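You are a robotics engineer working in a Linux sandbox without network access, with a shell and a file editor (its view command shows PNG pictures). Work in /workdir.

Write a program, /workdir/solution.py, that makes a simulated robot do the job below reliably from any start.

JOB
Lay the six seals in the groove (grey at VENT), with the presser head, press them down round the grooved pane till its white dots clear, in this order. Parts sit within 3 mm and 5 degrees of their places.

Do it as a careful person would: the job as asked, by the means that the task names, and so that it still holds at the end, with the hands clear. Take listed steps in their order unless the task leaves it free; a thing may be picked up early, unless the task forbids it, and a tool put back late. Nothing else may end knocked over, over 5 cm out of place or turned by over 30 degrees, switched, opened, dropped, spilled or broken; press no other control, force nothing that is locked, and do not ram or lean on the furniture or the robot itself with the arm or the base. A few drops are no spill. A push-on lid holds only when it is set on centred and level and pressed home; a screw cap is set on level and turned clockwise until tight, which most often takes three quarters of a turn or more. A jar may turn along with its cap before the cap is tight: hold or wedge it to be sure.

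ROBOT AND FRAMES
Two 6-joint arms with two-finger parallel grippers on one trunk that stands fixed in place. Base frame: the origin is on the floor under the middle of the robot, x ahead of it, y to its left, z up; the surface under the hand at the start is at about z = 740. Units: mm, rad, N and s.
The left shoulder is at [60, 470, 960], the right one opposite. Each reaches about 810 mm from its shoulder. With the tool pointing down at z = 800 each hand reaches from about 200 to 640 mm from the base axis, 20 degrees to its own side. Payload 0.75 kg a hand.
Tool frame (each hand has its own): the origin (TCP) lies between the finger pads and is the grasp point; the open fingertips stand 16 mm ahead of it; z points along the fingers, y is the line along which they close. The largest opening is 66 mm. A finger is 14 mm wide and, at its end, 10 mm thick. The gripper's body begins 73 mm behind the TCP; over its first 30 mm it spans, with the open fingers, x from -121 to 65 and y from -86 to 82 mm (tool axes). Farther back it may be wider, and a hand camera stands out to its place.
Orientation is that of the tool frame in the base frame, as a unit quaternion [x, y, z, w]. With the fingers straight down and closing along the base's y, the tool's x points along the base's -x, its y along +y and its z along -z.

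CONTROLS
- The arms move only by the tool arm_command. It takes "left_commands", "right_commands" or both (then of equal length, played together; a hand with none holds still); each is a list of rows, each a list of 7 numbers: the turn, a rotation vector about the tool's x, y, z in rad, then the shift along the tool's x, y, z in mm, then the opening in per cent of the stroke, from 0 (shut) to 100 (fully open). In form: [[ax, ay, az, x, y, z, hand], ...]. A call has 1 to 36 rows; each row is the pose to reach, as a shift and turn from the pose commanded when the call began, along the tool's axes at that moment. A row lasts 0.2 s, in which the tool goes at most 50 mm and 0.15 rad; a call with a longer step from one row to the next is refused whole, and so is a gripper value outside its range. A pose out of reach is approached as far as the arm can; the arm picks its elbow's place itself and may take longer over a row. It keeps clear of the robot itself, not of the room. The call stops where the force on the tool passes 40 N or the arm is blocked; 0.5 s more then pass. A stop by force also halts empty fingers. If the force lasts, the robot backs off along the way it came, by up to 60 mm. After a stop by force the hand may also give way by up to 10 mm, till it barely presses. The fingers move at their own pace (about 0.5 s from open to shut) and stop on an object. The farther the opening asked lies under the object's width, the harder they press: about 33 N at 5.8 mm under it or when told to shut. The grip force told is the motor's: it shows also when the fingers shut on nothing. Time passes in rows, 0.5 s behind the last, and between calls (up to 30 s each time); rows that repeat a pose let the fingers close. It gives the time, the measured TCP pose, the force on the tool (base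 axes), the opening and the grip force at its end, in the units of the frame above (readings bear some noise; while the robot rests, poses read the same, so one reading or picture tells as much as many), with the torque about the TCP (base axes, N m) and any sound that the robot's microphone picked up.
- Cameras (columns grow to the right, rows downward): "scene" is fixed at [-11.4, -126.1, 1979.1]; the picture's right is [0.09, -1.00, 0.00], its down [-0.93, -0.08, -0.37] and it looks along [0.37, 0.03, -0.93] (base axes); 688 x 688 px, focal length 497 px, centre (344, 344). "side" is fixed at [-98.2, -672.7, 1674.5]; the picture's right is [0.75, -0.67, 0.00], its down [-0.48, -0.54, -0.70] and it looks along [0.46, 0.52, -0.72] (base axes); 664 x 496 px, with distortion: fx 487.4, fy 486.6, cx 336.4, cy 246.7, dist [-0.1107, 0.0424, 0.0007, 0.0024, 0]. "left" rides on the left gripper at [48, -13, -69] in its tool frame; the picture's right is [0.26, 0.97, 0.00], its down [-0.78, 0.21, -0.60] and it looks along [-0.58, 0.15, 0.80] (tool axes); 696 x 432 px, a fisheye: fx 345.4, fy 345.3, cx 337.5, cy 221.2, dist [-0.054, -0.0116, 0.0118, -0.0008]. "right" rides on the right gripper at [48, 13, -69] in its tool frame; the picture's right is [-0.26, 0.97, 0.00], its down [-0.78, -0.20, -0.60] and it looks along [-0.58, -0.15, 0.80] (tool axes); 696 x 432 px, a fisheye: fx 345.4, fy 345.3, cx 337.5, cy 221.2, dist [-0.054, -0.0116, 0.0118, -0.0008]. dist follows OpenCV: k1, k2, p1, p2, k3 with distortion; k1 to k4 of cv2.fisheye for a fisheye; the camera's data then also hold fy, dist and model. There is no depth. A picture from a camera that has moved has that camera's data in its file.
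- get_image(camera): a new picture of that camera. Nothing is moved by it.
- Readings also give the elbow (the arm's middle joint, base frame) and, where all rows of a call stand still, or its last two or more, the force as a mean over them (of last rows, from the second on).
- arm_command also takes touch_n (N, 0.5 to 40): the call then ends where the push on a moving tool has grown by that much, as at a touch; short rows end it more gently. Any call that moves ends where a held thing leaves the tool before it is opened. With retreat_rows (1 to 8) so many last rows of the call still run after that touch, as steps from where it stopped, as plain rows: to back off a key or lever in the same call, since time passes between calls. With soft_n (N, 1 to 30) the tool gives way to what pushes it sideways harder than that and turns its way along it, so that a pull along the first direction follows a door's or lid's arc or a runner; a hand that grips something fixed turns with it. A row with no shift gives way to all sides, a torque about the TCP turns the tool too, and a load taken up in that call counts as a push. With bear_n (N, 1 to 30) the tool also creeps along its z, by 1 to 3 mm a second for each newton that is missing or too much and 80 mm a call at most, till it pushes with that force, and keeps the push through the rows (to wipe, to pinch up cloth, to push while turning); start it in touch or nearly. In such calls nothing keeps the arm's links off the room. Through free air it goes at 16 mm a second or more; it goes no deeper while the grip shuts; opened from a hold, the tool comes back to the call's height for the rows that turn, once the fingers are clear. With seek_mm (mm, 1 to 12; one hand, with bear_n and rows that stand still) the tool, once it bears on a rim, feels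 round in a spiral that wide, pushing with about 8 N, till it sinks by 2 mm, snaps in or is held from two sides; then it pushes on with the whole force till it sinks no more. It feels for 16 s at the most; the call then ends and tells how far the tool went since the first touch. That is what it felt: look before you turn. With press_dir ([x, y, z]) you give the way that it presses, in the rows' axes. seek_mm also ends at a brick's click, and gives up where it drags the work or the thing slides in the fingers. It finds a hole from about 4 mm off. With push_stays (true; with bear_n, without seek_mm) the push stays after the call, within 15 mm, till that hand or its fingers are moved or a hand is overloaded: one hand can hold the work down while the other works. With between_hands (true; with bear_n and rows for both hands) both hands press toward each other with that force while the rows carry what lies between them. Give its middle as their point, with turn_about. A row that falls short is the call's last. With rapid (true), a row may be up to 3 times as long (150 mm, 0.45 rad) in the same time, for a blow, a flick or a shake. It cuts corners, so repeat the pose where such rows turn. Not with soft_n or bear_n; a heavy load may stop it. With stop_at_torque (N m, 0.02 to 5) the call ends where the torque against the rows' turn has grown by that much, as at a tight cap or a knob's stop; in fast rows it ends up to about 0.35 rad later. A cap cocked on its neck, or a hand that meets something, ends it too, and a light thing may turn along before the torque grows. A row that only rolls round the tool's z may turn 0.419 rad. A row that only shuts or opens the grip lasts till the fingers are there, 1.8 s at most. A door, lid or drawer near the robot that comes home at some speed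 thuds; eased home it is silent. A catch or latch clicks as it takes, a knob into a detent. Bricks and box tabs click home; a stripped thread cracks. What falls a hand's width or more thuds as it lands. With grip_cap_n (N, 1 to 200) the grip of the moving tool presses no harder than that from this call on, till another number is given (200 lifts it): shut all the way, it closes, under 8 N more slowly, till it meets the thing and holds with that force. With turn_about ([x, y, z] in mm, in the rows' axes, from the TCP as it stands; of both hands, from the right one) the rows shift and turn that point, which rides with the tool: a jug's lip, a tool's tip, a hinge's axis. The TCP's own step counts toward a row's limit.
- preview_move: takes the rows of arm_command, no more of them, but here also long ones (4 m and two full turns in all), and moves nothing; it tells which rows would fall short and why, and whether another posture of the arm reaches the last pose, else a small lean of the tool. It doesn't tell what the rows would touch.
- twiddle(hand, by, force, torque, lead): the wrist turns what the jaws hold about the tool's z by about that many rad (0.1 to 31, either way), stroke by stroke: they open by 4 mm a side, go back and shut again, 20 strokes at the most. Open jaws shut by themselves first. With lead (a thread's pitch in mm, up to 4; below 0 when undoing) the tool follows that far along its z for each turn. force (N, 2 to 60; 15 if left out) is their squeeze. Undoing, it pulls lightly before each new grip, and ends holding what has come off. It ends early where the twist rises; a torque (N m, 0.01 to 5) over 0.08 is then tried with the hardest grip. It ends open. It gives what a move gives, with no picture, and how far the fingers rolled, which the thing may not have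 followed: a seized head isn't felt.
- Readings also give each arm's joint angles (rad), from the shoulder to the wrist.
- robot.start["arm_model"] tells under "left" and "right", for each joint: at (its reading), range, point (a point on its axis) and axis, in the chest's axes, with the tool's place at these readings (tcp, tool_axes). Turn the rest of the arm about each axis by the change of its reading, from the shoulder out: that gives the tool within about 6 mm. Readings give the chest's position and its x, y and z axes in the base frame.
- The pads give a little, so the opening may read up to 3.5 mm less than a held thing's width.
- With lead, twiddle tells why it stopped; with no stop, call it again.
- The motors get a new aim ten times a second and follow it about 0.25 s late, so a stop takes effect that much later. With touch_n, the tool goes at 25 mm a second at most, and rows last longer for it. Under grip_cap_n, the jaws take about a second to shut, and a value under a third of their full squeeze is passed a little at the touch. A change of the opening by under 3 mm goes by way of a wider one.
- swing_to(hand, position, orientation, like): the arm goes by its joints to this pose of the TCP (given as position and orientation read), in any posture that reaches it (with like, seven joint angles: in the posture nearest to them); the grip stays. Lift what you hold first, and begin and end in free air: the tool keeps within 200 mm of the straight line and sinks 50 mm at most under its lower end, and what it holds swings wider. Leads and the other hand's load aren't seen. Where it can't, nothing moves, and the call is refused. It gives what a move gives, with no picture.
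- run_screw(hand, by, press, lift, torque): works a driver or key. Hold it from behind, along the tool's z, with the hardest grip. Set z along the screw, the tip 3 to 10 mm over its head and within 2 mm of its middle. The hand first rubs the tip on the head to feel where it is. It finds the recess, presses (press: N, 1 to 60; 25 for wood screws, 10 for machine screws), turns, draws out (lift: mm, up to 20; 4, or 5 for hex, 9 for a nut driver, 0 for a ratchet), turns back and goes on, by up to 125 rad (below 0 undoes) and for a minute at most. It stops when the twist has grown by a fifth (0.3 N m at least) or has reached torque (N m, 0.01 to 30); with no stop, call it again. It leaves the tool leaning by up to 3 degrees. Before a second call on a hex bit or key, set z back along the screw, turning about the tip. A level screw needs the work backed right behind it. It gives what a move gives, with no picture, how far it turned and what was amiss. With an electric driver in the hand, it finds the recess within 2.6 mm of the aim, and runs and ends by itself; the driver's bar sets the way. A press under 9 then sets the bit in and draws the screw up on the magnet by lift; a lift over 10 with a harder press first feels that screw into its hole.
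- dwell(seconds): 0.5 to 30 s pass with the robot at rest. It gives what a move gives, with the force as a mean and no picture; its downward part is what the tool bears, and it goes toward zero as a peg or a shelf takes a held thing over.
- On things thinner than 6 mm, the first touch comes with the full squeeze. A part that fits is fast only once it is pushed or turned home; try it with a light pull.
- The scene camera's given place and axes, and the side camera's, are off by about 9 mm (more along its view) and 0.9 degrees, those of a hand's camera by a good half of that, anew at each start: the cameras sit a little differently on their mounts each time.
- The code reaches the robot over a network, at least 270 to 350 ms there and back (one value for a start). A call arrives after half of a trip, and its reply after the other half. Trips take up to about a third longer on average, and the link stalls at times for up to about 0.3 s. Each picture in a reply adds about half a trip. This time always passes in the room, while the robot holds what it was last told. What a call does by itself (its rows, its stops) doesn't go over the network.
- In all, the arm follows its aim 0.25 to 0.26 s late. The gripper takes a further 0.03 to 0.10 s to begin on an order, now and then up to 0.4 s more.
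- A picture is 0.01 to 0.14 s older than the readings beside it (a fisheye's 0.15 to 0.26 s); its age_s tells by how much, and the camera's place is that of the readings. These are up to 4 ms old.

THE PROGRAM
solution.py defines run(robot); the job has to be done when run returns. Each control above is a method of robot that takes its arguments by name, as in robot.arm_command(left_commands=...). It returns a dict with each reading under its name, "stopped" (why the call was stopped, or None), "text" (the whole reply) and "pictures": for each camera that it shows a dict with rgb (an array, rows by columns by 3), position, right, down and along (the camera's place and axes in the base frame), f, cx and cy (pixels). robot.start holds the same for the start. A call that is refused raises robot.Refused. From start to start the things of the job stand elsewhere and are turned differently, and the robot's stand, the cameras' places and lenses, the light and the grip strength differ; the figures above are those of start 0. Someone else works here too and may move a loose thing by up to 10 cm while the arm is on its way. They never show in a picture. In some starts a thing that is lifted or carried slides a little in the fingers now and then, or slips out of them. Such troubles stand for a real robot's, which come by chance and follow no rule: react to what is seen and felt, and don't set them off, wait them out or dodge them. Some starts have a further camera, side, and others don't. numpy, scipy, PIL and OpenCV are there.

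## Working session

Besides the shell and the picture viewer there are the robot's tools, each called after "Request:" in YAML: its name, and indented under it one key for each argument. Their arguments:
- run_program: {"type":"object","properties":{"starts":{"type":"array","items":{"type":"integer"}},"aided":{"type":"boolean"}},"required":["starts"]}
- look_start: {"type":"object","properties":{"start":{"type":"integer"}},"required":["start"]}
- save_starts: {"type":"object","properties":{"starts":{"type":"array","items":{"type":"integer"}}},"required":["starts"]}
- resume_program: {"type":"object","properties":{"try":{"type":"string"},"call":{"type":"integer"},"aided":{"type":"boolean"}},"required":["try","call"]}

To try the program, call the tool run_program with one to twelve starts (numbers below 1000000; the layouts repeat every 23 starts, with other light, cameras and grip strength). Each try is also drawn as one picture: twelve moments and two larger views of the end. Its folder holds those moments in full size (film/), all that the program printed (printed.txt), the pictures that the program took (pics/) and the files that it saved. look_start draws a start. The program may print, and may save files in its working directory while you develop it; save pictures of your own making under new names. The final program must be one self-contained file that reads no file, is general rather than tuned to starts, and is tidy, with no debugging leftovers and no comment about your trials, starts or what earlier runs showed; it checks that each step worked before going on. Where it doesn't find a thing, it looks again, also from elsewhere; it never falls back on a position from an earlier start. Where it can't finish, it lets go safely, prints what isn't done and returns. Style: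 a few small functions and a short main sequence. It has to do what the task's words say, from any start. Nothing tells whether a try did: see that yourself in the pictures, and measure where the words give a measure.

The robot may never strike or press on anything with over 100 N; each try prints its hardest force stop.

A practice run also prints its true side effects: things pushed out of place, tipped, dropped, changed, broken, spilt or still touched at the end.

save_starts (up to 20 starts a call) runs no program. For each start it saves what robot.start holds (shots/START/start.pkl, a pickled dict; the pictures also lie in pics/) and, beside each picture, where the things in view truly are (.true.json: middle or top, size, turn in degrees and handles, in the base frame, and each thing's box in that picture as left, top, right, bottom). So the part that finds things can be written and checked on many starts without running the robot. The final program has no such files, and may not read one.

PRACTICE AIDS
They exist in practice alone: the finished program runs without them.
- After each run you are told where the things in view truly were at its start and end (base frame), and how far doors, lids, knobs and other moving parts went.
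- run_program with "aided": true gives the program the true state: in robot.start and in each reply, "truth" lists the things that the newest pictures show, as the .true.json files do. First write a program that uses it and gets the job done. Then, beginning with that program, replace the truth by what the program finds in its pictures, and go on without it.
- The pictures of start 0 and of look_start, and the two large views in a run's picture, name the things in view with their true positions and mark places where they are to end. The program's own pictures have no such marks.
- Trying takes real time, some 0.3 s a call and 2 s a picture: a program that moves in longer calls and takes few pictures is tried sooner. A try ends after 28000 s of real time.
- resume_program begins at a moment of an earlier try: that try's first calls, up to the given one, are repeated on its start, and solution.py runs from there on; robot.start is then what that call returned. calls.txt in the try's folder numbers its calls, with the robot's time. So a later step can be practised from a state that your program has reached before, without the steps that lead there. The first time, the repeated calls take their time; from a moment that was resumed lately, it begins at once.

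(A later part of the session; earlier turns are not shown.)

```bash
cd /workdir && cat src/a_head.py src/b_view.py src/c_shapes.py src/d_arm.py
```

```text
"""Lays six seals in the groove of a pane and presses them down with the presser head.

The fixed camera finds the things. Each hand's camera then measures them by fitting
their outlines, and the same fits calibrate the arms. Units: mm and rad. Poses are 4 x 4.
"""
import itertools
from collections import Counter
from contextlib import suppress
from dataclasses import dataclass

import cv2
import numpy as np
from scipy.ndimage import gaussian_filter1d
from scipy.optimize import least_squares
from scipy.spatial.transform import Rotation

DEG = np.pi / 180
TABLE = 740.0
PANE_TOP = TABLE + 30
GROOVE_HALF = np.array([90.0, 145.0])   # of the groove's middle line
GROOVE_WIDTH, GROOVE_DEPTH, BEND = 12.5, 4.0, 70.0
PANE_RIM = 19.0                         # from that line to the pane's edge
SEAL_HEIGHT = 15.5
HALF_LENGTH = {"corner": 74.0, "straight": 54.0, "vent": 54.0}
DISC_RADIUS, DISC_TOP, KNOB_RADIUS, KNOB_TOP = 28.0, 12.0, 15.7, 58.0
PLATFORM_FRONT, PLATFORM_TOP = 178.0, 838.0     # of the robot's own body, with the room it keeps round it
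FINGERTIP = 16.0                        # ahead of the TCP
STROKE = 66.0
CARRY = 68.0                            # things are carried this high above the table
PRESS_FORCE = 12.0                      # N
SIGNS = list(itertools.product((1, -1), repeat=2))
DOTS = np.array([[[sx * 71.5, sy * 94.8, 0], [sx * 31.9, sy * 128.9, 0]] for sx, sy in SIGNS]
                + [[[x, 30, 0], [x, -30, 0]] for x in (75.5, -75.5)])    # two by each seal, in the pane's frame


class Trouble(Exception):
    """A step did not work."""


@dataclass(eq=False)
class Thing:
    kind: str
    pose: np.ndarray


# ---------------------------------------------------------------- poses

def pose(shift=(0, 0, 0), turn=(0, 0, 0)):
    T = np.eye(4)
    T[:3, :3] = cv2.Rodrigues(np.array(turn, float))[0]
    T[:3, 3] = shift
    return T


def flat(x, y, z, yaw):
    return pose((x, y, z), (0, 0, yaw))


def inv(T):
    return np.linalg.inv(T)


def apply(T, points):
    return np.asarray(points, float) @ T[:3, :3].T + T[:3, 3]


def turn_of(T):
    return Rotation.from_matrix(T[:3, :3]).as_rotvec()


def yaw_of(T):
    return np.arctan2(T[1, 0], T[0, 0])


def raised(T, height):
    return pose((0, 0, height)) @ T


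def unit(v):
    return v / (np.linalg.norm(v, axis=-1, keepdims=True) + 1e-12)


def difference(T, other):
    """The shift and the turn, in base axes, from other to T."""
    return np.r_[T[:3, 3] - other[:3, 3], turn_of(T[:3, :3] @ other[:3, :3].T)]


def angle_about(axis, a, b):
    return np.arctan2(axis @ np.cross(a, b), a @ b - (a @ axis) * (b @ axis))


# ---------------------------------------------------------------- pictures

class View:
    """A picture with its lens and the camera's pose."""

    def __init__(self, picture):
        self.rgb = cv2.GaussianBlur(picture["rgb"].astype(np.float32), (0, 0), 0.7)
        u, _, v = np.linalg.svd(np.array([picture[k] for k in ("right", "down", "along")]).T)
        self.camera = pose(picture["position"])
        self.camera[:3, :3] = u @ v
        self.focal = np.array([picture["f"], picture.get("fy", picture["f"])])
        self.centre = np.array([picture["cx"], picture["cy"]])
        self.model, self.dist = picture.get("model"), picture.get("dist")
        self.hidden = np.ones(self.rgb.shape[:2], np.uint8)
        self.hidden[2:-2, 2:-2] = 0
        if self.model == "fisheye":
            rows, cols = np.indices(self.hidden.shape)
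            self.hidden[np.hypot(cols - self.centre[0], rows - self.centre[1]) > 0.95 * self.focal[0]] = 1

    def project(self, points, frame=np.eye(4)):
        q = apply(inv(self.camera) @ frame, points)
        if self.model == "fisheye":
            r = np.hypot(q[..., 0], q[..., 1]) + 1e-9
            t = np.minimum(np.arctan2(r, q[..., 2]), 1.4)
            xy = q[..., :2] * (t * np.polyval([*self.dist[::-1], 1], t * t) / r)[..., None]
        else:
            xy = q[..., :2] / np.maximum(q[..., 2:], 1.0)
            if self.model == "radial":
                r2 = np.minimum((xy ** 2).sum(-1, keepdims=True), 2.0)
                xy = xy * (1 + self.dist[0] * r2 + self.dist[1] * r2 ** 2)
        return xy * self.focal + self.centre

    def sample(self, pixels):
        """Colours at a 2D array of pixel positions, and which of them are in plain sight."""
        at = pixels.astype(np.float32)
        hidden = cv2.remap(self.hidden, at, None, cv2.INTER_NEAREST, borderValue=1)
        return cv2.remap(self.rgb, at, None, cv2.INTER_LINEAR), hidden == 0

    def hide(self, pieces, frame, margin=3):
        """Marks what convex pieces of a body cover."""
        for piece in self.project(pieces, frame):
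            hull = cv2.convexHull(np.round(piece).astype(np.int32))
            cv2.fillConvexPoly(self.hidden, hull, 1)
            cv2.polylines(self.hidden, [hull], True, 1, 2 * margin)


def find_edges(view, frame, outline, reach):
    """Looks across each outline point for the step in colour that belongs to it."""
    points, tangents, outward, colour = outline
    at = view.project(points, frame)
    along = view.project(points + 0.1 * tangents, frame) - at
    out = view.project(points + 0.1 * outward, frame) - at
    normals = unit(along[:, ::-1] * [1, -1])
    scale = (normals * out).sum(1) / 0.1
    normals *= np.sign(scale)[:, None]
    span = np.maximum(reach * np.abs(scale), 2.0)
    steps = np.arange(-span.max() - 3, span.max() + 3, 0.5)
    rgb, seen = view.sample(at[:, None] + steps[None, :, None] * normals[:, None])
    drop = -2 * gaussian_filter1d((rgb * colour[:, None]).sum(2), 1.5, axis=1, order=1)
    seen = cv2.erode(seen.astype(np.uint8), np.ones((1, 7), np.uint8)) > 0
    score = drop * seen * np.maximum(1 - 0.5 * (steps / span[:, None]) ** 2, 0) * (abs(steps) < span[:, None])
    score[:, 1:-1] *= (drop[:, 1:-1] >= drop[:, :-2]) & (drop[:, 1:-1] >= drop[:, 2:])
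    rows, best = np.arange(len(at)), np.clip(score.argmax(1), 1, len(steps) - 2)
    a, b, c = (drop[rows, best + k] for k in (-1, 0, 1))
    offset = steps[best] + 0.25 * np.clip((a - c) / np.minimum(a - 2 * b + c, -1e-6), -1, 1)
    in_sight = seen[:, len(steps) // 2]
    return at + offset[:, None] * normals, normals, score[rows, best] > 2.5, in_sight


def fit(view, start, outline_of, doubt, reaches, pivot=np.eye(4)):
    """Fits a body's pose to the edges in a picture.

    doubt tells how far each of the six coordinates (about pivot) may differ from start.
    A seventh one allows for blur, which shifts all edges outward or inward alike.
    Gives the pose, the share of the outline in sight that matches, and its number of points.
    """
    doubt, x = np.r_[doubt, 0.5], np.zeros(7)

    def placed(x):
        return start @ pivot @ pose(x[:3], x[3:6]) @ inv(pivot)

    for reach in reaches:
        outline = outline_of(inv(placed(x * doubt)) @ view.camera[:, 3])
        edges, normals, found, in_sight = find_edges(view, placed(x * doubt), outline, reach)

        def misses(x):
            gap = view.project(outline[0][found], placed(x * doubt)) - edges[found]
            return (gap * normals[found]).sum(1) + x[6] * doubt[6]

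        for _ in range(6):
            r = misses(x)
            slope = np.array([misses(x + 1e-3 * e) - r for e in np.eye(7)]).T / 1e-3
            weight = 1 / (1 + (r / max(0.6, 0.5 * reach)) ** 2)
            x = x - np.linalg.solve(slope.T * weight @ slope + np.eye(7), slope.T @ (weight * r) + x)
    matched = int((np.abs(misses(x)) < 1.0).sum())
    return placed(x * doubt), matched / max(in_sight.sum(), matched, 1), matched


def best_fit(view, starts, *how):
    """The fit, from several starts, that matches the most of an outline."""
    return max((fit(view, start, *how) for start in starts), key=lambda found: found[1] * found[2])


# ---------------------------------------------------------------- shapes
# An outline is: points, tangents, outward directions, and a colour mix that is higher inside.

ORANGE, WHITE, DARK = np.array([1.0, 0, -1]), np.array([0, 0, 1.0]), np.array([-1.0, 0, 0])
GREY, BLUE, METAL = np.array([-1.2, -0.8, 1.7]), np.array([-1.0, 0, 0.6]), np.array([-1.0, 0, 1.3])
UP = np.array([0, 0, 1.0])
PROFILE = np.array([[5.2, 0], [6, 4.5], [6, 13], [5.3, 14.8], [3.5, SEAL_HEIGHT]])
SIDE_PROFILE = np.array([[6, 0], [SEAL_HEIGHT / 2, 1.6], [SEAL_HEIGHT / 2, 10.4], [6, 12]])     # of a seal on its side
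# A finger on the tool's +y side, from its pad: three edges of its silhouette, and its hull.
FINGER_EDGES = np.array([[[3.0, 0, 16], [-3.0, 0, 16]], [[5.4, 3.0, 14], [11.1, 14.9, -14]],
                         [[-5.3, 0.1, 14], [-15.6, 3.0, -14]]])
FINGER_HULL = np.array([
    [[4.7, 0, 16], [5.1, 2.1, 16], [-4.6, 0, 16], [-4.6, 2, 16], [15.3, 5, -34], [15.3, 23.5, -34],
     [-38, 9.3, -75], [-20, 45, -75]],
    [[16, 7, -32], [16, 35, -32], [24, 7, -41], [24, 35, -41], [24, 9, -60], [24, 45, -60],
     [-30, 10, -75], [-20, 70, -60]]])


def joined(parts):
    columns = zip(*(np.broadcast_arrays(*map(np.atleast_2d, part)) for part in parts))
    return [np.vstack(column) for column in columns]


def station(kind, s):
    """The frame s along a seal from its middle: x along it, y into its bend, z up from its foot."""
    bend = np.clip(s / BEND, -np.pi / 4, np.pi / 4) if kind == "corner" else 0.0
    return flat(BEND * np.sin(bend), BEND * (1 - np.cos(bend)), 0, bend) @ pose((s - BEND * bend, 0, 0))


STATIONS = {kind: np.array([station(kind, s) for s in np.linspace(-half, half, int(half / 1.5) + 1)])
            for kind, half in HALF_LENGTH.items()}


def make_slots():
    """The seals' places in the pane's frame, in the leaflet's order. VENT is at -x."""
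    middle = GROOVE_HALF - BEND * (1 - np.sqrt(0.5))
    slots = [("corner", flat(*middle * (sx, sy), -GROOVE_DEPTH, np.arctan2(sx, -sy))) for sx, sy in SIGNS]
    return slots + [("straight", flat(GROOVE_HALF[0], 0, -GROOVE_DEPTH, np.pi / 2)),
                    ("vent", flat(-GROOVE_HALF[0], 0, -GROOVE_DEPTH, -np.pi / 2))]


SLOTS = make_slots()
GROOVE = np.concatenate([slot @ STATIONS[kind][2:-2:2] for kind, slot in SLOTS])


def circle(count):
    angles = np.arange(count) * 2 * np.pi / count
    return np.c_[np.cos(angles), np.sin(angles), np.zeros(count)]


def pane_outline(eye=None):
    """The groove's two edges, the white dots and the white dividers."""
    middle, along, inward = GROOVE[:, :3, 3], GROOVE[:, :3, 0], GROOVE[:, :3, 1]
    parts = [(middle + side * GROOVE_WIDTH / 2 * inward, along, side * inward, ORANGE) for side in (1, -1)]
    parts += [(dot + 4.5 * circle(12), np.cross(UP, circle(12)), circle(12), WHITE) for dot in DOTS.reshape(-1, 3)]
    for (kind, slot), end in itertools.product(SLOTS, (1, -1)):
        wall = slot @ station(kind, end * (HALF_LENGTH[kind] - 1))
        across = [[0, y, GROOVE_DEPTH - 0.4] for y in (-4.5, -1.5, 1.5, 4.5)]
        parts.append((apply(wall, across), wall[:3, 1], -end * wall[:3, 0], WHITE))
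    return joined(parts)


PANE_OUTLINE = pane_outline()


def sections(kind, profile=PROFILE):
    """The corners of a seal's cross-section at each of its stations."""
    corners = [[0, side * y, z] for y, z in profile for side in (1, -1)]
    return np.array([apply(frame, corners) for frame in STATIONS[kind]])


def seal_pieces(kind):
    rings = sections(kind)
    return np.concatenate([rings[:-1], rings[1:]], axis=1)


def seal_outline(kind, profile=PROFILE):
    """Gives the function that tells a seal's silhouette as seen from an eye: outer side, inner side, ends."""
    frames, rings, colour = STATIONS[kind], sections(kind, profile)[1:-1], GREY if kind == "vent" else DARK

    def outline(eye):
        along, rays = frames[1:-1, :3, 0], unit(rings - eye[:3])
        across = unit(np.cross(along, rays.mean(1)))
        spread = (rays * across[:, None]).sum(2)
        parts = [(rings[np.arange(len(rings)), (side * spread).argmax(1)], along, side * across, colour)
                 for side in (1, -1)]
        for end, frame in ((-1, frames[0]), (1, frames[-1])):
            if end * apply(inv(frame), eye[:3])[0] < 0:
                top = apply(frame, [[0, y, profile[-1, 1]] for y in np.linspace(-3, 3, 7)])
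            else:
                top = apply(frame, [[0, y, profile[1, 1]] for y in np.linspace(-4, 4, 7)])
            parts.append((top, frame[:3, 1], end * frame[:3, 0], colour))
        return joined(parts)

    return outline


def presser_outline(eye):
    """The blue knob's silhouette and the top rim of the disc."""
    ring, ahead = circle(40), unit(eye[:3] * [1, 1, 0])
    grazing = KNOB_RADIUS / max(np.hypot(*eye[:2]), KNOB_RADIUS + 1)
    facing = ring @ ahead
    near, far, rim = ring[facing > grazing + 0.1], ring[facing < grazing - 0.1], ring[facing > -0.3]
    parts = [(KNOB_RADIUS * near + DISC_TOP * UP, np.cross(UP, near), near, BLUE),
             ((KNOB_RADIUS - 0.5) * far + (KNOB_TOP - 0.5) * UP, np.cross(UP, far), far, BLUE),
             (DISC_RADIUS * rim + (DISC_TOP - 0.3) * UP, np.cross(UP, rim), rim, METAL)]
    for side in (1, -1):
        out = pose(turn=UP * side * np.arccos(grazing))[:3, :3] @ ahead
        parts.append((KNOB_RADIUS * out + np.linspace(DISC_TOP + 2, KNOB_TOP - 3, 14)[:, None] * UP, UP, out, BLUE))
    return joined(parts)


def finger_outline(gap):
    parts = []
    for side in (1, -1):
        for (a, b), outward in zip((FINGER_EDGES + [0, gap / 2, 0]) * [1, side, 1], (-1, 1, -1)):
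            points = np.linspace(a, b, 4 + int(np.linalg.norm(b - a) / 3))
            parts.append((points, unit(b - a), [0, outward * side, max(outward, 0)], DARK))
    return lambda eye: joined(parts)


def finger_pieces(gap):
    return np.concatenate([(FINGER_HULL + [0, gap / 2, 0]) * [1, side, 1] for side in (1, -1)])


def hand_points(gap):
    """Points on the fingers, the gripper's body and the camera, to keep them clear of things."""
    finger = [[x * (7 + 0.25 * rise), side * (gap / 2 + y * (10 + 0.27 * rise)), FINGERTIP - rise]
              for rise in (0, 5, 10, 15, 20, 25, 30, 36, 42, 50, 65) for x in (-1, 0, 1) for y in (0, 1) for side in (1, -1)]
    body = [[x, y, z] for x in np.linspace(-121, 65, 7) for y in np.linspace(-86, 82, 7) for z in (-73, -105)
            if min(abs(x), abs(y)) < 36]
    return np.array(finger + body + [[x, y, -55] for x in (30, 70) for y in (-30, 0, 30)])


def width_of(kind):
    return 2 * (KNOB_RADIUS if kind == "presser" else PROFILE[:, 0].max())


def outline_of(kind, on_side=False):
    return presser_outline if kind == "presser" else seal_outline(kind, SIDE_PROFILE if on_side else PROFILE)


def pieces_of(kind):
    if kind != "presser":
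        return seal_pieces(kind)
    return np.array([np.vstack([radius * circle(16), radius * circle(16) + top * UP])
                     for radius, top in ((DISC_RADIUS, DISC_TOP), (KNOB_RADIUS, KNOB_TOP))])


PANE_SLAB = np.array([np.vstack([apply(frame, [0, -PANE_RIM, z]) for frame in GROOVE for z in (0, -9)])])
# ---------------------------------------------------------------- arms

class Arm:
    """One arm: its kinematics, the errors of its readings, and moves that allow for friction."""

    JOINTS = [0, 1, 3, 4, 5, 6]
    SHOULDER = np.eye(6)[1]
    FRICTION = np.array([2.5, 20.5, 5.5, 2.5, 3.5, 3.5]) / 1000     # a moving joint trails its aim by this
    GIVE = np.array([4.5, 4.5, 4.5, 20, 20, 20]) / 1e6              # and yields by this to each N mm

    def __init__(self, robot, side):
        self.robot, self.side = robot, side
        model, chest = robot.start["arm_model"][side], np.array(robot.start["chest position"])
        self.at, self.range = (np.array(model[key])[self.JOINTS] for key in ("at", "range"))
        self.points = np.array(model["point"])[self.JOINTS] + chest
        self.axes = unit(np.array(model["axis"])[self.JOINTS])
        self.home = pose(model["tcp"] + chest, Rotation.from_matrix(np.transpose(model["tool_axes"])).as_rotvec())
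        self.shoulder = self.points[1]
        self.lens = View(robot.start["pictures"][side])
        self.told_mount = inv(self.home) @ self.lens.camera
        self.mount = self.told_mount          # of the camera, from the fingers
        self.errors = np.zeros(12)            # of the six joints' zeros and of the hand's seat
        self.sag = np.array([0, -0.01, 0, 0, 0, 0])    # how far the aim must lie off to bear the arm's weight
        self.opening = STROKE
        self.load = self.held = None          # the thing between the fingers, and its pose in the hand
        self.failed = []                      # poses at which a grip did not work
        self.read(robot.start)
        self.aim = self.forward(self.joints)

    def links(self, q):
        frames = [np.eye(4)]
        for point, axis, angle in zip(self.points, self.axes, q - self.at):
            turn = pose(turn=axis * angle)
            turn[:3, 3] = point - turn[:3, :3] @ point
            frames.append(frames[-1] @ turn)
        return frames

    def forward(self, q):
        return self.links(q)[-1] @ self.home

    def jacobian(self, q, point):
        frames = np.array(self.links(q)[:6])
        axes = np.einsum("nij,nj->ni", frames[:, :3, :3], self.axes)
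        pivots = np.einsum("nij,nj->ni", frames[:, :3, :3], self.points) + frames[:, :3, 3]
        return np.vstack([np.cross(axes, point - pivots).T, axes.T])

    def refine(self, q, T):
        for _ in range(3):
            now = self.forward(q)
            q = q + np.linalg.solve(self.jacobian(q, now[:3, 3]), difference(T, now))
        return q

    def inverse(self, T):
        """Joint angles, elbow up, that bring the read tool pose near T, or None."""
        upper, fore = self.points[2] - self.shoulder, self.points[4] - self.points[2]
        a, b = np.linalg.norm(upper), np.linalg.norm(fore)
        reach = apply(T @ inv(self.home), self.points[4]) - self.shoulder
        c = np.linalg.norm(reach)
        if not abs(a - b) + 1 < c < a + b:
            return None
        side = self.axes[1]
        q = self.at.copy()
        q[0] += angle_about(self.axes[0], upper + fore, reach)
        q[1] += angle_about(side, upper, UP) + np.arccos(reach[2] / c) - np.arccos((a * a + c * c - b * b) / (2 * a * c))
        q[2] += np.arccos((c * c - a * a - b * b) / (2 * a * b)) - angle_about(side, upper, fore)
        rest = self.links(q)[3][:3, :3].T @ T[:3, :3]
        q[3] += angle_about(self.axes[3], self.home[:3, 2], rest[:, 2])
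        q[4] += np.arccos(unit(fore) @ rest[:, 2]) - np.arccos(unit(fore) @ self.home[:3, 2])
        frame = self.links(q)[5][:3, :3]
        q[5] += angle_about(self.axes[5], self.home[:3, 0], frame.T @ T[:3, 0])
        q[5] = (q[5] + np.pi) % (2 * np.pi) - np.pi
        return q

    def hand(self, q=None, errors=None):
        """Where the fingers truly are at these readings."""
        errors = self.errors if errors is None else errors
        return self.forward((self.joints if q is None else q) + errors[:6]) @ pose(errors[6:9], errors[9:])

    def joints_for(self, hand, exact=False):
        tool = hand @ inv(pose(self.errors[6:9], self.errors[9:]))
        q = self.inverse(tool)
        if q is None:
            return None
        return (self.refine(q, tool) if exact else q) - self.errors[:6]

    def strain(self, hand):
        """0 for an easy pose, growing toward the joints' ends, infinite beyond them."""
        q = self.joints_for(hand)
        if q is None:
            return np.inf
        room = min((q - self.range[:, 0]).min(), (self.range[:, 1] - q).min(), q[2] - 0.45, q[4] - 0.2, 1.5 - abs(q[3]))
        return np.inf if room < 0.025 else max(0.0, 1 - room / 0.2)

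    def read(self, reply):
        q = np.array(reply[self.side + "_joint angles"])[self.JOINTS]
        tcp = self.forward(q)[:3, 3]
        self.joints = q + np.linalg.pinv(self.jacobian(q, tcp)[:3]) @ (reply[self.side + "_position"] - tcp)
        self.gap = reply[self.side + "_gripper_width"]
        self.force = np.array(reply[self.side + "_wrist_force"])

    def play(self, tools):
        """Sends tool poses as rows, with more rows between those that lie too far apart."""
        tools = [before @ pose(*(u * step)) for before, after in zip([self.aim, *tools], tools)
                 for step in [difference(inv(before) @ after, np.eye(4)).reshape(2, 3)]
                 for u in np.linspace(0, 1, 2 + int((np.linalg.norm(step, axis=1) / [48, 0.145]).max()))[1:]]
        for first in range(0, len(tools), 22):
            steps = [inv(self.aim) @ T for T in tools[first:first + 22]]
            rows = [[*map(float, turn_of(T)), *map(float, T[:3, 3]), 100 * self.opening / STROKE] for T in steps]
            reply = self.robot.arm_command(**{self.side + "_commands": rows})
            self.read(reply)
            self.aim = self.aim @ steps[-1]
            if reply["stopped"]:
                self.aim = self.forward(self.joints)
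                raise Trouble(reply["stopped"])
            if self.load and self.gap < 4:
                raise Trouble(f"the {self.load.kind} has slipped out")

    def route(self, start, goal, bow, steps):
        """Tool poses on the way between joint angles: at an even climb, and drawn in toward the shoulder by bow."""
        tools = np.array([self.forward(start + u * (goal - start)) for u in steps])
        tools[:, 2, 3] = (1 - steps) * self.forward(start)[2, 3] + steps * self.forward(goal)[2, 3]
        tools[:, :2, 3] += bow * np.sin(np.pi * steps)[:, None] * unit(self.shoulder[:2] - tools[:, :2, 3])
        return tools

    def led(self, q, way=0):
        """The aim that brings the joints to q when they go that way. The shoulder's load grows with the reach."""
        load = self.SHOULDER * (np.linalg.norm((self.forward(q)[:3, 3] - self.shoulder)[:2]) / 450 - 1)
        return q + self.sag - 0.028 * load + way * self.FRICTION * (1 + 0.7 * load)

    def drive(self, goal, pace=40.0, bow=0.0, learn=True):
        """Goes to joint angles, leading each joint by what weight and friction hold back."""
        way = np.sign(goal - self.joints) * (np.abs(goal - self.joints) > 0.0008)
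        first, last = self.led(self.joints, way), self.led(goal, way)
        path = self.route(first, last, bow, np.linspace(0, 1, 9))
        steps = np.array([difference(b, a).reshape(2, 3) for a, b in zip(path, path[1:])])
        count = int(8 * (np.linalg.norm(steps, axis=2) / [pace, 0.13]).max()) + 1
        speeds = np.ones(count) if count < 3 else np.r_[0.3, 0.7, np.ones(count - 2), 0.6, 0.3, 0.1]
        self.play(self.route(first, last, bow, np.cumsum(speeds) / speeds.sum()))
        short = goal - self.joints
        if np.abs(short).max() > 0.12:
            raise Trouble(f"the {self.side} arm is held back")
        if learn:
            self.sag = np.clip(self.sag + np.sign(short) * np.interp(np.abs(short), [0, 0.005, 0.03], [0, 0.002, 0.025]), -0.06, 0.06)

    def solve(self, hand):
        q = self.joints_for(hand, exact=True)
        if q is None or (q < self.range[:, 0]).any() or (q > self.range[:, 1]).any():
            raise Trouble(f"a pose is beyond the {self.side} arm's reach")
        return q

    def move(self, hand, pace=40.0, learn=True):
        self.drive(self.solve(hand), pace, learn=learn)

    def nudge(self, target, body, learn=True):
        """A short move of a held body to target that spares the stickiest joints."""
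        now = self.hand() @ body
        weight = 1 / np.array([0.15, 0.15, 0.3, 0.5 * DEG, 0.5 * DEG, 0.12 * DEG])
        slope = self.jacobian(self.joints + self.errors[:6], now[:3, 3]) * weight[:, None]
        spare = np.diag(1 / np.array([0.02, 0.05, 0.05, 0.004, 0.03, 0.02]) ** 2)
        way = np.linalg.solve(slope.T @ slope + spare, slope.T @ (weight * difference(target, now)))
        self.drive(self.joints + way, 6.0, learn=learn)

    def push(self, point, force):
        """Bears straight down at a point, leading each joint by as much as that force makes it yield."""
        aim, lead = self.refine(self.joints, self.aim), -force * self.GIVE * self.jacobian(self.joints, point)[2]
        self.play([self.forward(aim + u * lead) for u in (0.3, 0.6, 1, 1, 1, 1, 1, 1)])

    def fingers(self, opening):
        self.opening = opening
        self.play([self.aim] * 3)

    def sees(self, point):
        """Whether a point in the hand's frame lies below the picture's upper edge."""
        return self.lens.project([point], self.lens.camera @ inv(self.mount))[0, 1] > 14

    def picture(self):
        return View(self.robot.get_image(camera=self.side)["pictures"][self.side])

    def placed(self, view, q):
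        """Puts a picture where the camera was at these readings, and masks the fingers in it."""
        view.camera = self.hand(q) @ self.mount
        view.hide(finger_pieces(self.gap), self.hand(q))
        return view

    def look(self):
        return self.placed(self.picture(), self.joints)

    def find_mount(self, views):
        """Finds how the camera sits on the hand, from the fingers in its pictures."""
        seats = []
        for view in views:
            view.camera = self.told_mount
            starts = [pose(shift) for shift in (np.zeros(3), *7 * np.eye(3), *-7 * np.eye(3))]
            fingers, share, _ = best_fit(view, starts, finger_outline(self.gap), [4] * 3 + [0.01] * 3, (14, 10, 7, 5, 3, 1.5, 1))
            note("fingers", share, difference(fingers, np.eye(4)))
            if share > 0.6:
                seats.append(difference(fingers, np.eye(4)))
        if not seats:
            raise Trouble(f"the {self.side} hand's camera can't make out the fingers")
        self.mount = inv(pose(*np.median(seats, axis=0).reshape(2, 3))) @ self.told_mount
```

```bash
cd /workdir && cat src/e_search.py src/f_bench.py src/g_plan.py
```

```text
# ---------------------------------------------------------------- searching a picture

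CELL = 3.0
GRID = np.stack(np.meshgrid(np.arange(60, 960, CELL), np.arange(-900, 960, CELL), indexing="ij"), -1)


def cells(points):
    index = np.round((np.asarray(points)[..., :2] - GRID[0, 0]) / CELL).astype(int)
    return np.clip(index[..., 0], 0, GRID.shape[0] - 1), np.clip(index[..., 1], 0, GRID.shape[1] - 1)


def morph(image, operation, width):
    disc = cv2.getStructuringElement(cv2.MORPH_ELLIPSE, (int(width / CELL) | 1,) * 2)
    return cv2.morphologyEx(image.astype(np.float32), operation, disc)


def from_above(view, z):
    """The picture as a map of the level z."""
    return view.sample(view.project(np.dstack([GRID, np.full(GRID.shape[:2], z)])))


def beyond_pane(pane, points):
    """How far points lie outside the pane's edge."""
    local = np.abs((points[..., :2] - pane[:2, 3]) @ pane[:2, :2]) - (GROOVE_HALF - BEND)
    return np.linalg.norm(np.maximum(local, 0), axis=-1) - (BEND + PANE_RIM)


def middle_line(thing):
    return (thing.pose @ STATIONS[thing.kind])[:, :3, 3]


def centre(thing):
    return thing.pose[:3, 3] if thing.kind == "presser" else middle_line(thing).mean(0)


def apart(thing, other):
    return np.linalg.norm((centre(thing) - centre(other))[:2])


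def on_table(thing):
    return centre(thing)[2] < TABLE + 8


def distance_map(points):
    free = np.ones(GRID.shape[:2], np.uint8)
    free[cells(np.reshape(points, (-1, 3)))] = 0
    return CELL * np.minimum(cv2.distanceTransform(free, cv2.DIST_L2, 5), 999)


def ridges(shade, seen, full):
    """For twelve directions: how much darker a strip is than both its flanks, from 0 to 1."""
    shade, maps = np.log(shade + 10), []
    middle, around = morph(shade, cv2.MORPH_DILATE, 9), np.where(seen, shade, np.median(shade[seen]))
    for angle in np.arange(12) * np.pi / 12:
        step = np.array([-np.sin(angle), np.cos(angle)]) / CELL
        flanks = [np.maximum(*(np.roll(around, np.round(side * far * step).astype(int), (0, 1)) for far in (12, 19)))
                  for side in (1, -1)]
        maps.append(np.clip((np.minimum(*flanks) - middle) / full, 0, 1) * seen)
    return np.array(maps, np.float32)


def match(maps, frames, places, yaws):
    """Scores a line through frames, for every yaw and place, on maps by direction."""
    scores = []
    for yaw in yaws:
        turned = flat(0, 0, 0, yaw) @ frames
        direction = np.round(np.arctan2(turned[:, 1, 0], turned[:, 0, 0]) * 12 / np.pi).astype(int) % 12
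        scores.append(maps[(direction, *cells(places[:, None] + turned[:, :2, 3]))].mean(1))
    return np.array(scores)


def best_pose(scores, places, yaws, z):
    yaw, place = np.unravel_index(scores.argmax(), scores.shape)
    return flat(*places[place], z, yaws[yaw])


def spot_pane(view, guess=None):
    """Finds the groove's ring, anywhere or near a guess. Gives its pose and a score up to 1."""
    rgb, seen = from_above(view, PANE_TOP)
    maps = ridges(rgb[..., 2], seen, 0.2)
    if guess is None:
        places = GRID[50:210:3, ::3].reshape(-1, 2)
        yaws = np.arange(-90, 90, 6) * DEG
        guess = best_pose(match(maps, GROOVE[::4], places, yaws), places, yaws, PANE_TOP)
    places, yaws = GRID[np.linalg.norm(GRID - guess[:2, 3], axis=2) < 60], yaw_of(guess) + np.arange(-8, 9, 2) * DEG
    scores = match(maps, GROOVE, places, yaws)
    return best_pose(scores, places, yaws, PANE_TOP), scores.max()


def vent_sign(view, pane):
    """Above zero where the bluish VENT label is at the pane's -x, below zero where it is opposite."""
    patch = np.stack([*np.meshgrid(np.arange(57, 70), np.arange(-16, 17)), np.zeros((33, 13))], -1)
    (near, seen), (far, also) = (view.sample(view.project(side * patch, pane)) for side in (-1, 1))
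    return np.median((near - far) @ [0, -1, 1]) * (seen & also).mean()


def spot_seals(view, pane, allowed, laid):
    """Finds the loose seals where allowed, the clearest first. Parts under the pane count as unknown."""
    z = TABLE + 9
    rgb, seen = from_above(view, z)
    eye, red, shade = view.camera[:3, 3], rgb[..., 0], np.maximum(rgb @ [0, 1, -0.6], 0)
    if not (seen & allowed).any():
        return []
    on_pane = GRID + (eye[:2] - GRID) * (PANE_TOP - z) / (eye[2] - z)
    edge, bright, wood = beyond_pane(pane, GRID), *(np.percentile(c[seen & allowed], 60) for c in (red, shade))
    seen &= distance_map([point for seal in laid for point in middle_line(seal)])[cells(on_pane)] > 17
    unknown = ~seen | ((beyond_pane(pane, on_pane) < 3) & (edge > -30))
    tint = np.log((red + 15) / (rgb[..., 1] + 15))
    plain = np.abs(tint - np.median(tint[seen & allowed]) + 0.07) < 0.2
    maps = ridges(np.minimum(shade, 0.85 * wood), seen, 0.25) * (allowed & plain)
    maps = np.where(unknown, np.maximum(2 * maps - 1, 0), 2 * maps - 1)
    places, yaws = GRID[allowed & ((maps.max(0) > 0.3) | (unknown & (np.abs(edge) < 30)))], np.arange(0, 360, 4) * DEG
    found = []
    while len(places) and len(found) < 8:
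        scores = {}
        for kind in ("corner", "straight"):
            half = HALF_LENGTH[kind]
            past = np.array([station(kind, s) for s in (-half - 7, half + 7)])
            scores[kind] = (2 * half * match(maps, STATIONS[kind][1:-1:2], places, yaws)
                            - 15 * match(np.maximum(maps, 0), past, places, yaws))
        kind = max(scores, key=lambda kind: scores[kind].max())
        if scores[kind].max() < 35:
            break
        seal = Thing(kind, best_pose(scores[kind], places, yaws, TABLE))
        line = cells(middle_line(seal))
        shown = maps.max(0)[line] > 0.3
        if kind == "straight" and np.median(red[line][shown]) > 0.38 * bright:
            seal.kind = "vent"
        if (shown & (beyond_pane(pane, on_pane[line]) < -5)).mean() > 0.35:
            seal.pose[:3, 3] = *on_pane[cells(seal.pose[:3, 3])], PANE_TOP
        found.append(seal)
        maps[:, distance_map(np.c_[GRID[line], shown]) < 11] = -1
        places = places[np.maximum(*scores.values()).max(0) > 35]
    return found


def spot_presser(view, pane, allowed):
    """Finds the blue knob, on the table or on the pane: a list with the presser, or an empty one."""
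    for z, possible in ((TABLE, beyond_pane(pane, GRID) > 8), (PANE_TOP, beyond_pane(pane, GRID) < 8)):
        rgb, seen = from_above(view, z + 38)
        blue = ((rgb[..., 2] > 1.25 * rgb[..., 0] + 10) & seen).astype(np.float32)
        score = (2 * cv2.GaussianBlur(blue, (0, 0), 3) - 2.5 * cv2.GaussianBlur(blue, (0, 0), 10)) * allowed
        best = np.unravel_index(score.argmax(), score.shape)
        if score[best] > 0.5 and possible[best]:
            return [Thing("presser", flat(*GRID[best], z, 0))]
    return []


def spot_table(view, pane):
    """Gives the table's area and the part of it that large, unknown things cover."""
    rgb, seen = from_above(view, TABLE)
    edge = beyond_pane(pane, GRID)
    red, green, blue = np.log((rgb + 1) / np.median(rgb[seen & (edge > 20) & (edge < 80)], axis=0)).transpose(2, 0, 1)
    glaring = (rgb[..., 1] > 245) & (rgb[..., 1] - rgb[..., 2] > 28)
    bare = seen & (glaring | ((blue - green < 0.16) & (np.abs(red - green) < 0.15) & (green > -0.7)))
    _, parts = cv2.connectedComponents((morph(bare, cv2.MORPH_OPEN, 15) > 0).astype(np.uint8) | (edge < 20))
    table = np.zeros(GRID.shape[:2], np.uint8)
    cv2.fillConvexPoly(table, cv2.convexHull(cv2.findNonZero((parts == parts[cells(pane[:3, 3])]).astype(np.uint8))), 1)
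    covered = morph(morph((table > 0) & ~bare & (edge > 20), cv2.MORPH_CLOSE, 15), cv2.MORPH_OPEN, 90)
    return table > 0, (covered > 0) & seen
# ---------------------------------------------------------------- the bench

def downward(heading, lean):
    """A hand that points down, its camera at the back, its fingers leaning forward to the heading."""
    return flat(0, 0, 0, heading) @ pose(turn=(0, np.pi - lean, 0))


def fit_pane(view, guess, shift=2, turn=0.01, reaches=(5, 3, 2, 1.5, 1)):
    """Fits the pane, allowing for a camera that is shifted and turned. Also gives the share that matches."""
    pane, share, count = fit(view, guess, lambda eye: PANE_OUTLINE, [shift] * 3 + [turn] * 3, reaches, inv(guess) @ view.camera)
    note("pane", share, count, difference(pane, guess), view=view, items=[(pane, pane_outline)])
    return (pane if share > 0.4 else guess), share


def camera_by_pane(view, guess):
    """The camera's pose in the pane's frame, from a picture whose own pose may be far off; or None."""
    told = view.camera
    for tilt in [np.zeros(3), *0.06 * np.eye(3), *-0.06 * np.eye(3)]:
        view.camera = told @ pose(turn=tilt)
        pane, share = fit_pane(view, spot_pane(view, guess)[0], 15, 0.1, (12, 12, 8, 5, 3, 2, 1.5, 1))
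        if share > 0.75:
            return inv(pane) @ view.camera
    return None


class Bench:
    """The two arms and what is known of the pane and the things round it."""

    def __init__(self, robot):
        self.robot, self.arms = robot, [Arm(robot, side) for side in ("left", "right")]
        self.cameras = [name for name in ("scene", "side") if name in robot.start["pictures"]]
        self.things, self.phantoms = [], []       # loose things; things that were seen and proved not to be there
        self.laid, self.pressed, self.done = {}, set(), set()
        self.home = None                          # where the presser stood
        self.pane = spot_pane(View(robot.start["pictures"]["scene"]))[0]
        self.ground = np.full(GRID.shape[:2], TABLE)

    def heights(self, without=None):
        """How high things stand on the table, as a map."""
        heights = self.ground.copy()
        for thing in [*self.things, *self.laid.values()]:
            if thing is without:
                continue
            if thing.kind == "presser":
                parts = [(thing.pose[:3, 3], DISC_RADIUS, DISC_TOP), (thing.pose[:3, 3], KNOB_RADIUS, KNOB_TOP)]
            else:
                parts = [(middle_line(thing), 6, SEAL_HEIGHT)]
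            for line, radius, top in parts:
                under = distance_map(line) < radius + 3
                heights[under] = np.maximum(heights[under], line[..., 2].max() + top)
        return heights

    def find_pane(self):
        for arm in self.arms:
            self.park(arm)
        for name in 2 * self.cameras:
            view = View(self.robot.get_image(camera=name)["pictures"][name])
            pane, score = spot_pane(view)
            if score > 0.6:
                self.pane = pane @ flat(0, 0, 0, np.pi * (vent_sign(view, pane) < 0))
                self.map_table(view)
                self.arms.sort(key=lambda arm: np.linalg.norm(arm.shoulder - pane[:3, 3]))
                return
        raise Trouble("the pane is not in sight")

    def map_table(self, view):
        """Maps what stands fixed: the pane, its holder's hoses, large things such as the leaflet, and the robot."""
        table, covered = spot_table(view, self.pane)
        local = (GRID - self.pane[:2, 3]) @ self.pane[:2, :2]
        hoses = (local[..., 0] > 110) & (local[..., 0] < 215) & (np.abs(local[..., 1]) < 70)
        covered = morph(covered, cv2.MORPH_DILATE, 25) > 0
        depth = CELL * cv2.distanceTransform(covered.astype(np.uint8), cv2.DIST_L2, 5)
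        self.ground = TABLE + np.minimum(3 * depth, 280) + 20 * hoses
        self.ground[beyond_pane(self.pane, GRID) < 1.5] = PANE_TOP
        reach = np.min([np.linalg.norm(GRID - arm.shoulder[:2], axis=2) for arm in self.arms], axis=0)
        self.ground[GRID[..., 0] < PLATFORM_FRONT] = PLATFORM_TOP
        self.ground[reach < 90] = 1100
        self.allowed = (morph(table & ~covered, cv2.MORPH_ERODE, 20) > 0) & ~hoses & (reach < 790)

    def fixed_view(self, name):
        """A picture from a fixed camera, shifted so that the pane lies where the hands found it."""
        view = View(self.robot.get_image(camera=name)["pictures"][name])
        view.camera[:2, 3] += self.pane[:2, 3] - spot_pane(view, self.pane)[0][:2, 3]
        return view

    def spot(self, view, allowed=True):
        allowed = allowed & self.allowed
        return spot_seals(view, self.pane, allowed, self.laid.values()) + spot_presser(view, self.pane, allowed)

    def missing(self):
        needed = Counter(["presser", *(kind for index, (kind, _) in enumerate(SLOTS) if index not in self.laid)])
        return needed - Counter(thing.kind for thing in self.things)

    def searches(self):
        """What each fixed camera finds, and then what the hands' cameras find all over the table."""
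        for name in self.cameras:
            yield [thing for thing in self.spot(self.fixed_view(name))
                   if all(apart(thing, phantom) > 25 for phantom in self.phantoms)]
        for arm in self.arms:
            arm.opening = STROKE
            for point in GRID[25::55, ::55][self.allowed[25::55, ::55]]:
                if min(self.arms, key=lambda arm: np.linalg.norm(arm.shoulder[:2] - point)) is arm:
                    for hand in self.stands(arm, [[*point, PANE_TOP + 30]])[:1]:
                        self.travel(arm, hand)
                        yield self.spot(arm.look(), np.linalg.norm(GRID - point, axis=2) < 190)
            self.park(arm)

    def survey(self):
        """Finds the loose things anew, looking on from other places while some are missing."""
        for arm in self.arms:
            self.park(arm)
        self.things = []
        for found in self.searches():
            wanted = self.missing()
            for thing in found:
                if thing.kind in (wanted if on_table(thing) else self.missing()):
                    self.things = [other for other in self.things if apart(thing, other) > 18] + [thing]
            note("survey", [(t.kind, centre(t).round().tolist()) for t in found], dict(self.missing()))
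            if not self.missing():
                return

    def loose(self, kind):
        found = [thing for thing in self.things if thing.kind == kind]
        if not found:
            raise Trouble(f"no {kind} is in sight")
        return found

    def travel(self, arm, hand):
        """Goes to a pose by a way that clears what stands on the table."""
        goal, heights = arm.solve(hand), self.heights(arm.load)
        points = hand_points(arm.opening)
        if arm.load:
            points = np.vstack([points, apply(arm.held, pieces_of(arm.load.kind).reshape(-1, 3)[::7])])

        def room(bow):
            tools = arm.route(arm.joints + arm.errors[:6], goal + arm.errors[:6], bow, np.linspace(0.04, 0.96, 24))
            return min(20, *(clearance(heights, apply(tool, points)) for tool in tools)) - bow / 40

        arm.drive(goal, bow=max((0, 60, 120, 180), key=room))

    def park(self, arm):
        """Folds an arm and turns it away from the pane, out of the way and out of the cameras' sight."""
        toward = self.pane[:2, 3] - arm.shoulder[:2]
        bearing = np.arctan2(toward[1], toward[0]) + np.sign(arm.shoulder[1]) * 115 * DEG
        rest = flat(*arm.shoulder[:2], arm.shoulder[2] + 30, bearing) @ pose((290, 0, 0)) @ downward(0, 0)
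        if np.linalg.norm(arm.hand()[:3, 3] - rest[:3, 3]) > 120:
            self.travel(arm, rest)

    def stands(self, arm, points):
        """Easy hand poses from which the camera sees one of the points, the steepest and nearest first."""
        heights, body, found = self.heights(), hand_points(STROKE), []
        for point, far, heading, lean in itertools.product(points, (190, 260, 330), np.arange(12) * 30, (0, 15, 30, 45)):
            hand = pose(point) @ downward(heading * DEG, lean * DEG) @ pose((0.34 * far - 48, 0, 69 - 0.94 * far))
            if arm.strain(hand) < 0.4 and clearance(heights, apply(hand, body)) > 55:
                found.append((lean + far / 4, hand))
        return [hand for _, hand in sorted(found, key=lambda entry: entry[0])]

    def viewpoints(self, arm, count):
        """Hand poses, as unlike each other as can be, from which the camera sees the pane."""
        found = self.stands(arm, apply(self.pane, [[0, y, 0] for y in (0, 60, -60, 120, -120)]))[:120]
        joints = np.array([arm.joints_for(hand) * [2, 2, 2, 2, 2, 0.7] for hand in found])
        chosen = [int(np.abs(joints[:, 5]).argmin())] if found else []
        while len(chosen) < min(count, len(found)):
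            chosen.append(int(np.linalg.norm(joints[:, None] - joints[chosen], axis=2).min(1).argmax()))
        return [found[k] for k in sorted(chosen, key=lambda k: joints[k, 5])]

    def calibrate(self):
        """Finds each camera's seat from the fingers in its pictures, and the arms' errors from the pane."""
        sightings, prior = [], self.pane
        for arm in self.arms:
            shots = {}
            for hand in self.viewpoints(arm, 5):
                self.travel(arm, hand)
                shots[arm.picture()] = arm.joints
            self.park(arm)
            arm.find_mount(shots)
            for view in 2 * list(shots):
                if view in shots and (camera := camera_by_pane(arm.placed(view, shots[view]), self.pane)) is not None:
                    sightings.append((arm, shots.pop(view), camera))
                    self.solve_errors(sightings, prior)
            if sum(sighting[0] is arm for sighting in sightings) < 2:
                raise Trouble(f"the {arm.side} hand's camera can't make out the pane")
        self.map_table(self.fixed_view(self.cameras[0]))

    def solve_errors(self, sightings, prior):
        usual = np.r_[20, 20, 2 * DEG, 2 * [*np.array([1, 1, 1, 3, 1.5, 2]) * DEG, 1.5, 1.5, 1.5, *[0.4 * DEG] * 3]]

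        def misses(x):
            x = x * usual
            self.pane = prior @ flat(x[0], x[1], 0, x[2])
            self.arms[0].errors, self.arms[1].errors = x[3:].reshape(2, 12)
            gaps = [difference(arm.hand(q) @ arm.mount, self.pane @ camera) for arm, q, camera in sightings]
            return np.r_[x / usual, (gaps / np.repeat([1.0, 0.2 * DEG], 3)).ravel()]

        r = misses(least_squares(misses, np.zeros(len(usual)), loss="soft_l1", f_scale=2).x)
        note("solve", np.abs(r[27:]).reshape(-1, 6).max(1), self.pane[:2, 3], self.arms[0].errors[:6] / DEG, self.arms[1].errors[:6] / DEG)


def clearance(heights, points):
    return (points[:, 2] - heights[cells(points)]).min()
# ---------------------------------------------------------------- planning

@dataclass
class Plan:
    cost: float
    arm: Arm
    grip: np.ndarray        # the hand in the thing's frame
    gap: float              # the opening with which the fingers go round it
    target: np.ndarray


def seal_grip(kind, s, heading, lean):
    tips = station(kind, s) @ pose((0, 0, 5.6 + 5.5 * abs(np.sin(lean)))) @ downward(heading, lean)
    return tips @ pose((0, 0, -FINGERTIP))


def grips(arm, kind, exact=False):
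    """Ways to hold a thing, with their costs. For exact work the camera must see a seal's near end."""
    found = []
    if kind == "presser":
        for heading, lean in itertools.product(np.arange(0, 360, 15) * DEG, np.arange(0, 46, 9) * DEG):
            tips = pose((0, 0, DISC_TOP + 2 + 12 * np.sin(lean))) @ downward(heading, lean)
            found.append((1.5 * lean, tips @ pose((0, 0, -FINGERTIP))))
        return sorted(found, key=lambda entry: entry[0])
    half = HALF_LENGTH[kind]
    for s, heading, lean in itertools.product(np.arange(6 - half, half - 5, 4), (0, np.pi), np.array([0, 12, 24, 35, -12, -24]) * DEG):
        grip = seal_grip(kind, s, heading, lean)
        near_end = apply(inv(grip) @ station(kind, -half * np.cos(heading)), SEAL_HEIGHT * UP)
        if not exact or (abs(s) < 42 and arm.sees(near_end)):
            found.append(((s / 22) ** 2 + abs(lean) * (1.5 if lean > 0 else 2.5), grip))
    return sorted(found, key=lambda entry: entry[0])


def effort(arm, hand, heights, kind):
    """The cost of having the open hand at a pose, and the widest opening that has room there."""
    for extra, cost in ((28, 0), (18, 0.3), (8, 1.5)):
        gap = extra + width_of(kind)
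        if clearance(heights, apply(hand, hand_points(gap))) > 1:
            strain = max(arm.strain(hand), arm.strain(raised(hand, CARRY)))
            failures = sum(np.abs(difference(hand, other) * np.repeat([1, 60], 3)).max() < 10 for other in arm.failed)
            return cost + 2 * strain ** 2 + 4 * failures, gap - 4 * (extra > 8)
    return np.inf, 0


def usable(arm, kind, places, choices, heights, most):
    """The cheapest of the grips that work at one of the places: (cost, grip, gap, place)."""
    found = []
    for cost, grip in choices:
        if len(found) >= most and cost >= found[most - 1][0]:
            break
        (extra, gap), place = min(((effort(arm, place @ grip, heights, kind), place) for place in places),
                                  key=lambda entry: entry[0][0])
        if extra < np.inf:
            found = sorted(found + [(cost + extra, grip, gap, place)], key=lambda entry: entry[0])
    return found[:most]


def plan_move(arm, thing, holds, heights):
    """The best way to take a thing, among holds that are known to work at their targets; or None."""
    found = usable(arm, thing.kind, [thing.pose], [entry[:2] for entry in holds], heights, 1)
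    if not found:
        return None
    cost, grip, gap, _ = found[0]
    return Plan(cost, arm, grip, gap, next(entry[3] for entry in holds if entry[1] is grip))


def turned(point):
    return [flat(*point, yaw) for yaw in np.arange(0, 360, 30) * DEG]


def free_places(bench, thing, heights, shared=False):
    """Places on the bare table for a thing: the nearest first, or those in easiest reach of both arms if need be."""
    room = CELL * cv2.distanceTransform((bench.allowed & (heights <= TABLE)).astype(np.uint8), cv2.DIST_L2, 5)
    spots = GRID[::7, ::7][((room > 25) & (GRID[..., 0] > PLATFORM_FRONT + 90))[::7, ::7]]
    reach = np.max([np.linalg.norm(spots - arm.shoulder[:2], axis=1) for arm in bench.arms], axis=0)
    if np.linalg.norm(thing.pose[:3, 3] - bench.arms[0].shoulder) < 560 and not shared:
        reach = np.linalg.norm(spots - thing.pose[:2, 3], axis=1)
    for spot in spots[np.argsort(reach)[:120]]:
        if thing.kind == "presser":
            if room[cells(spot)] > DISC_RADIUS + 22:
                yield Thing(thing.kind, flat(*spot, TABLE, 0))
            continue
        for place in turned([*spot, TABLE]):
            if room[cells(middle_line(Thing(thing.kind, place)))].min() > 24:
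                yield Thing(thing.kind, place)


def some_places(bench, thing, shared=False):
    return [place.pose for place in itertools.islice(free_places(bench, thing, bench.heights(thing), shared), 48)]


def choose(bench, thing, arm, targets, choices):
    """Plans the next move that brings a thing toward one of the targets, where arm is to set it down with one of these grips."""
    heights = bench.heights(thing)
    holds = usable(arm, thing.kind, targets, choices, heights, 60)
    direct = plan_move(arm, thing, holds, heights)
    if direct and direct.cost < 3.2:
        return direct
    options = [direct] if direct else []
    for first in bench.arms:
        takes = usable(first, thing.kind, [thing.pose], grips(first, thing.kind), heights, 10)
        tries = 0
        for place in free_places(bench, thing, heights) if takes else ():
            there = usable(first, thing.kind, [place.pose], [entry[:2] for entry in takes], heights, 1)
            onward = there and plan_move(arm, place, holds[:24], heights)
            if onward:
                cost, grip, _, _ = there[0]
                gap = next(entry[2] for entry in takes if entry[1] is grip)
                options.append(Plan(3 + 0.5 * cost + onward.cost, first, grip, gap, place.pose))
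                tries += 1
                if tries == 12:
                    break
    return min(options, key=lambda plan: plan.cost, default=None)


def slot_targets(bench, index, shift=0):
    kind, slot = SLOTS[index]
    place = bench.pane @ slot @ station(kind, shift)
    return [place] if kind == "corner" else [place, place @ flat(0, 0, 0, np.pi)]
```

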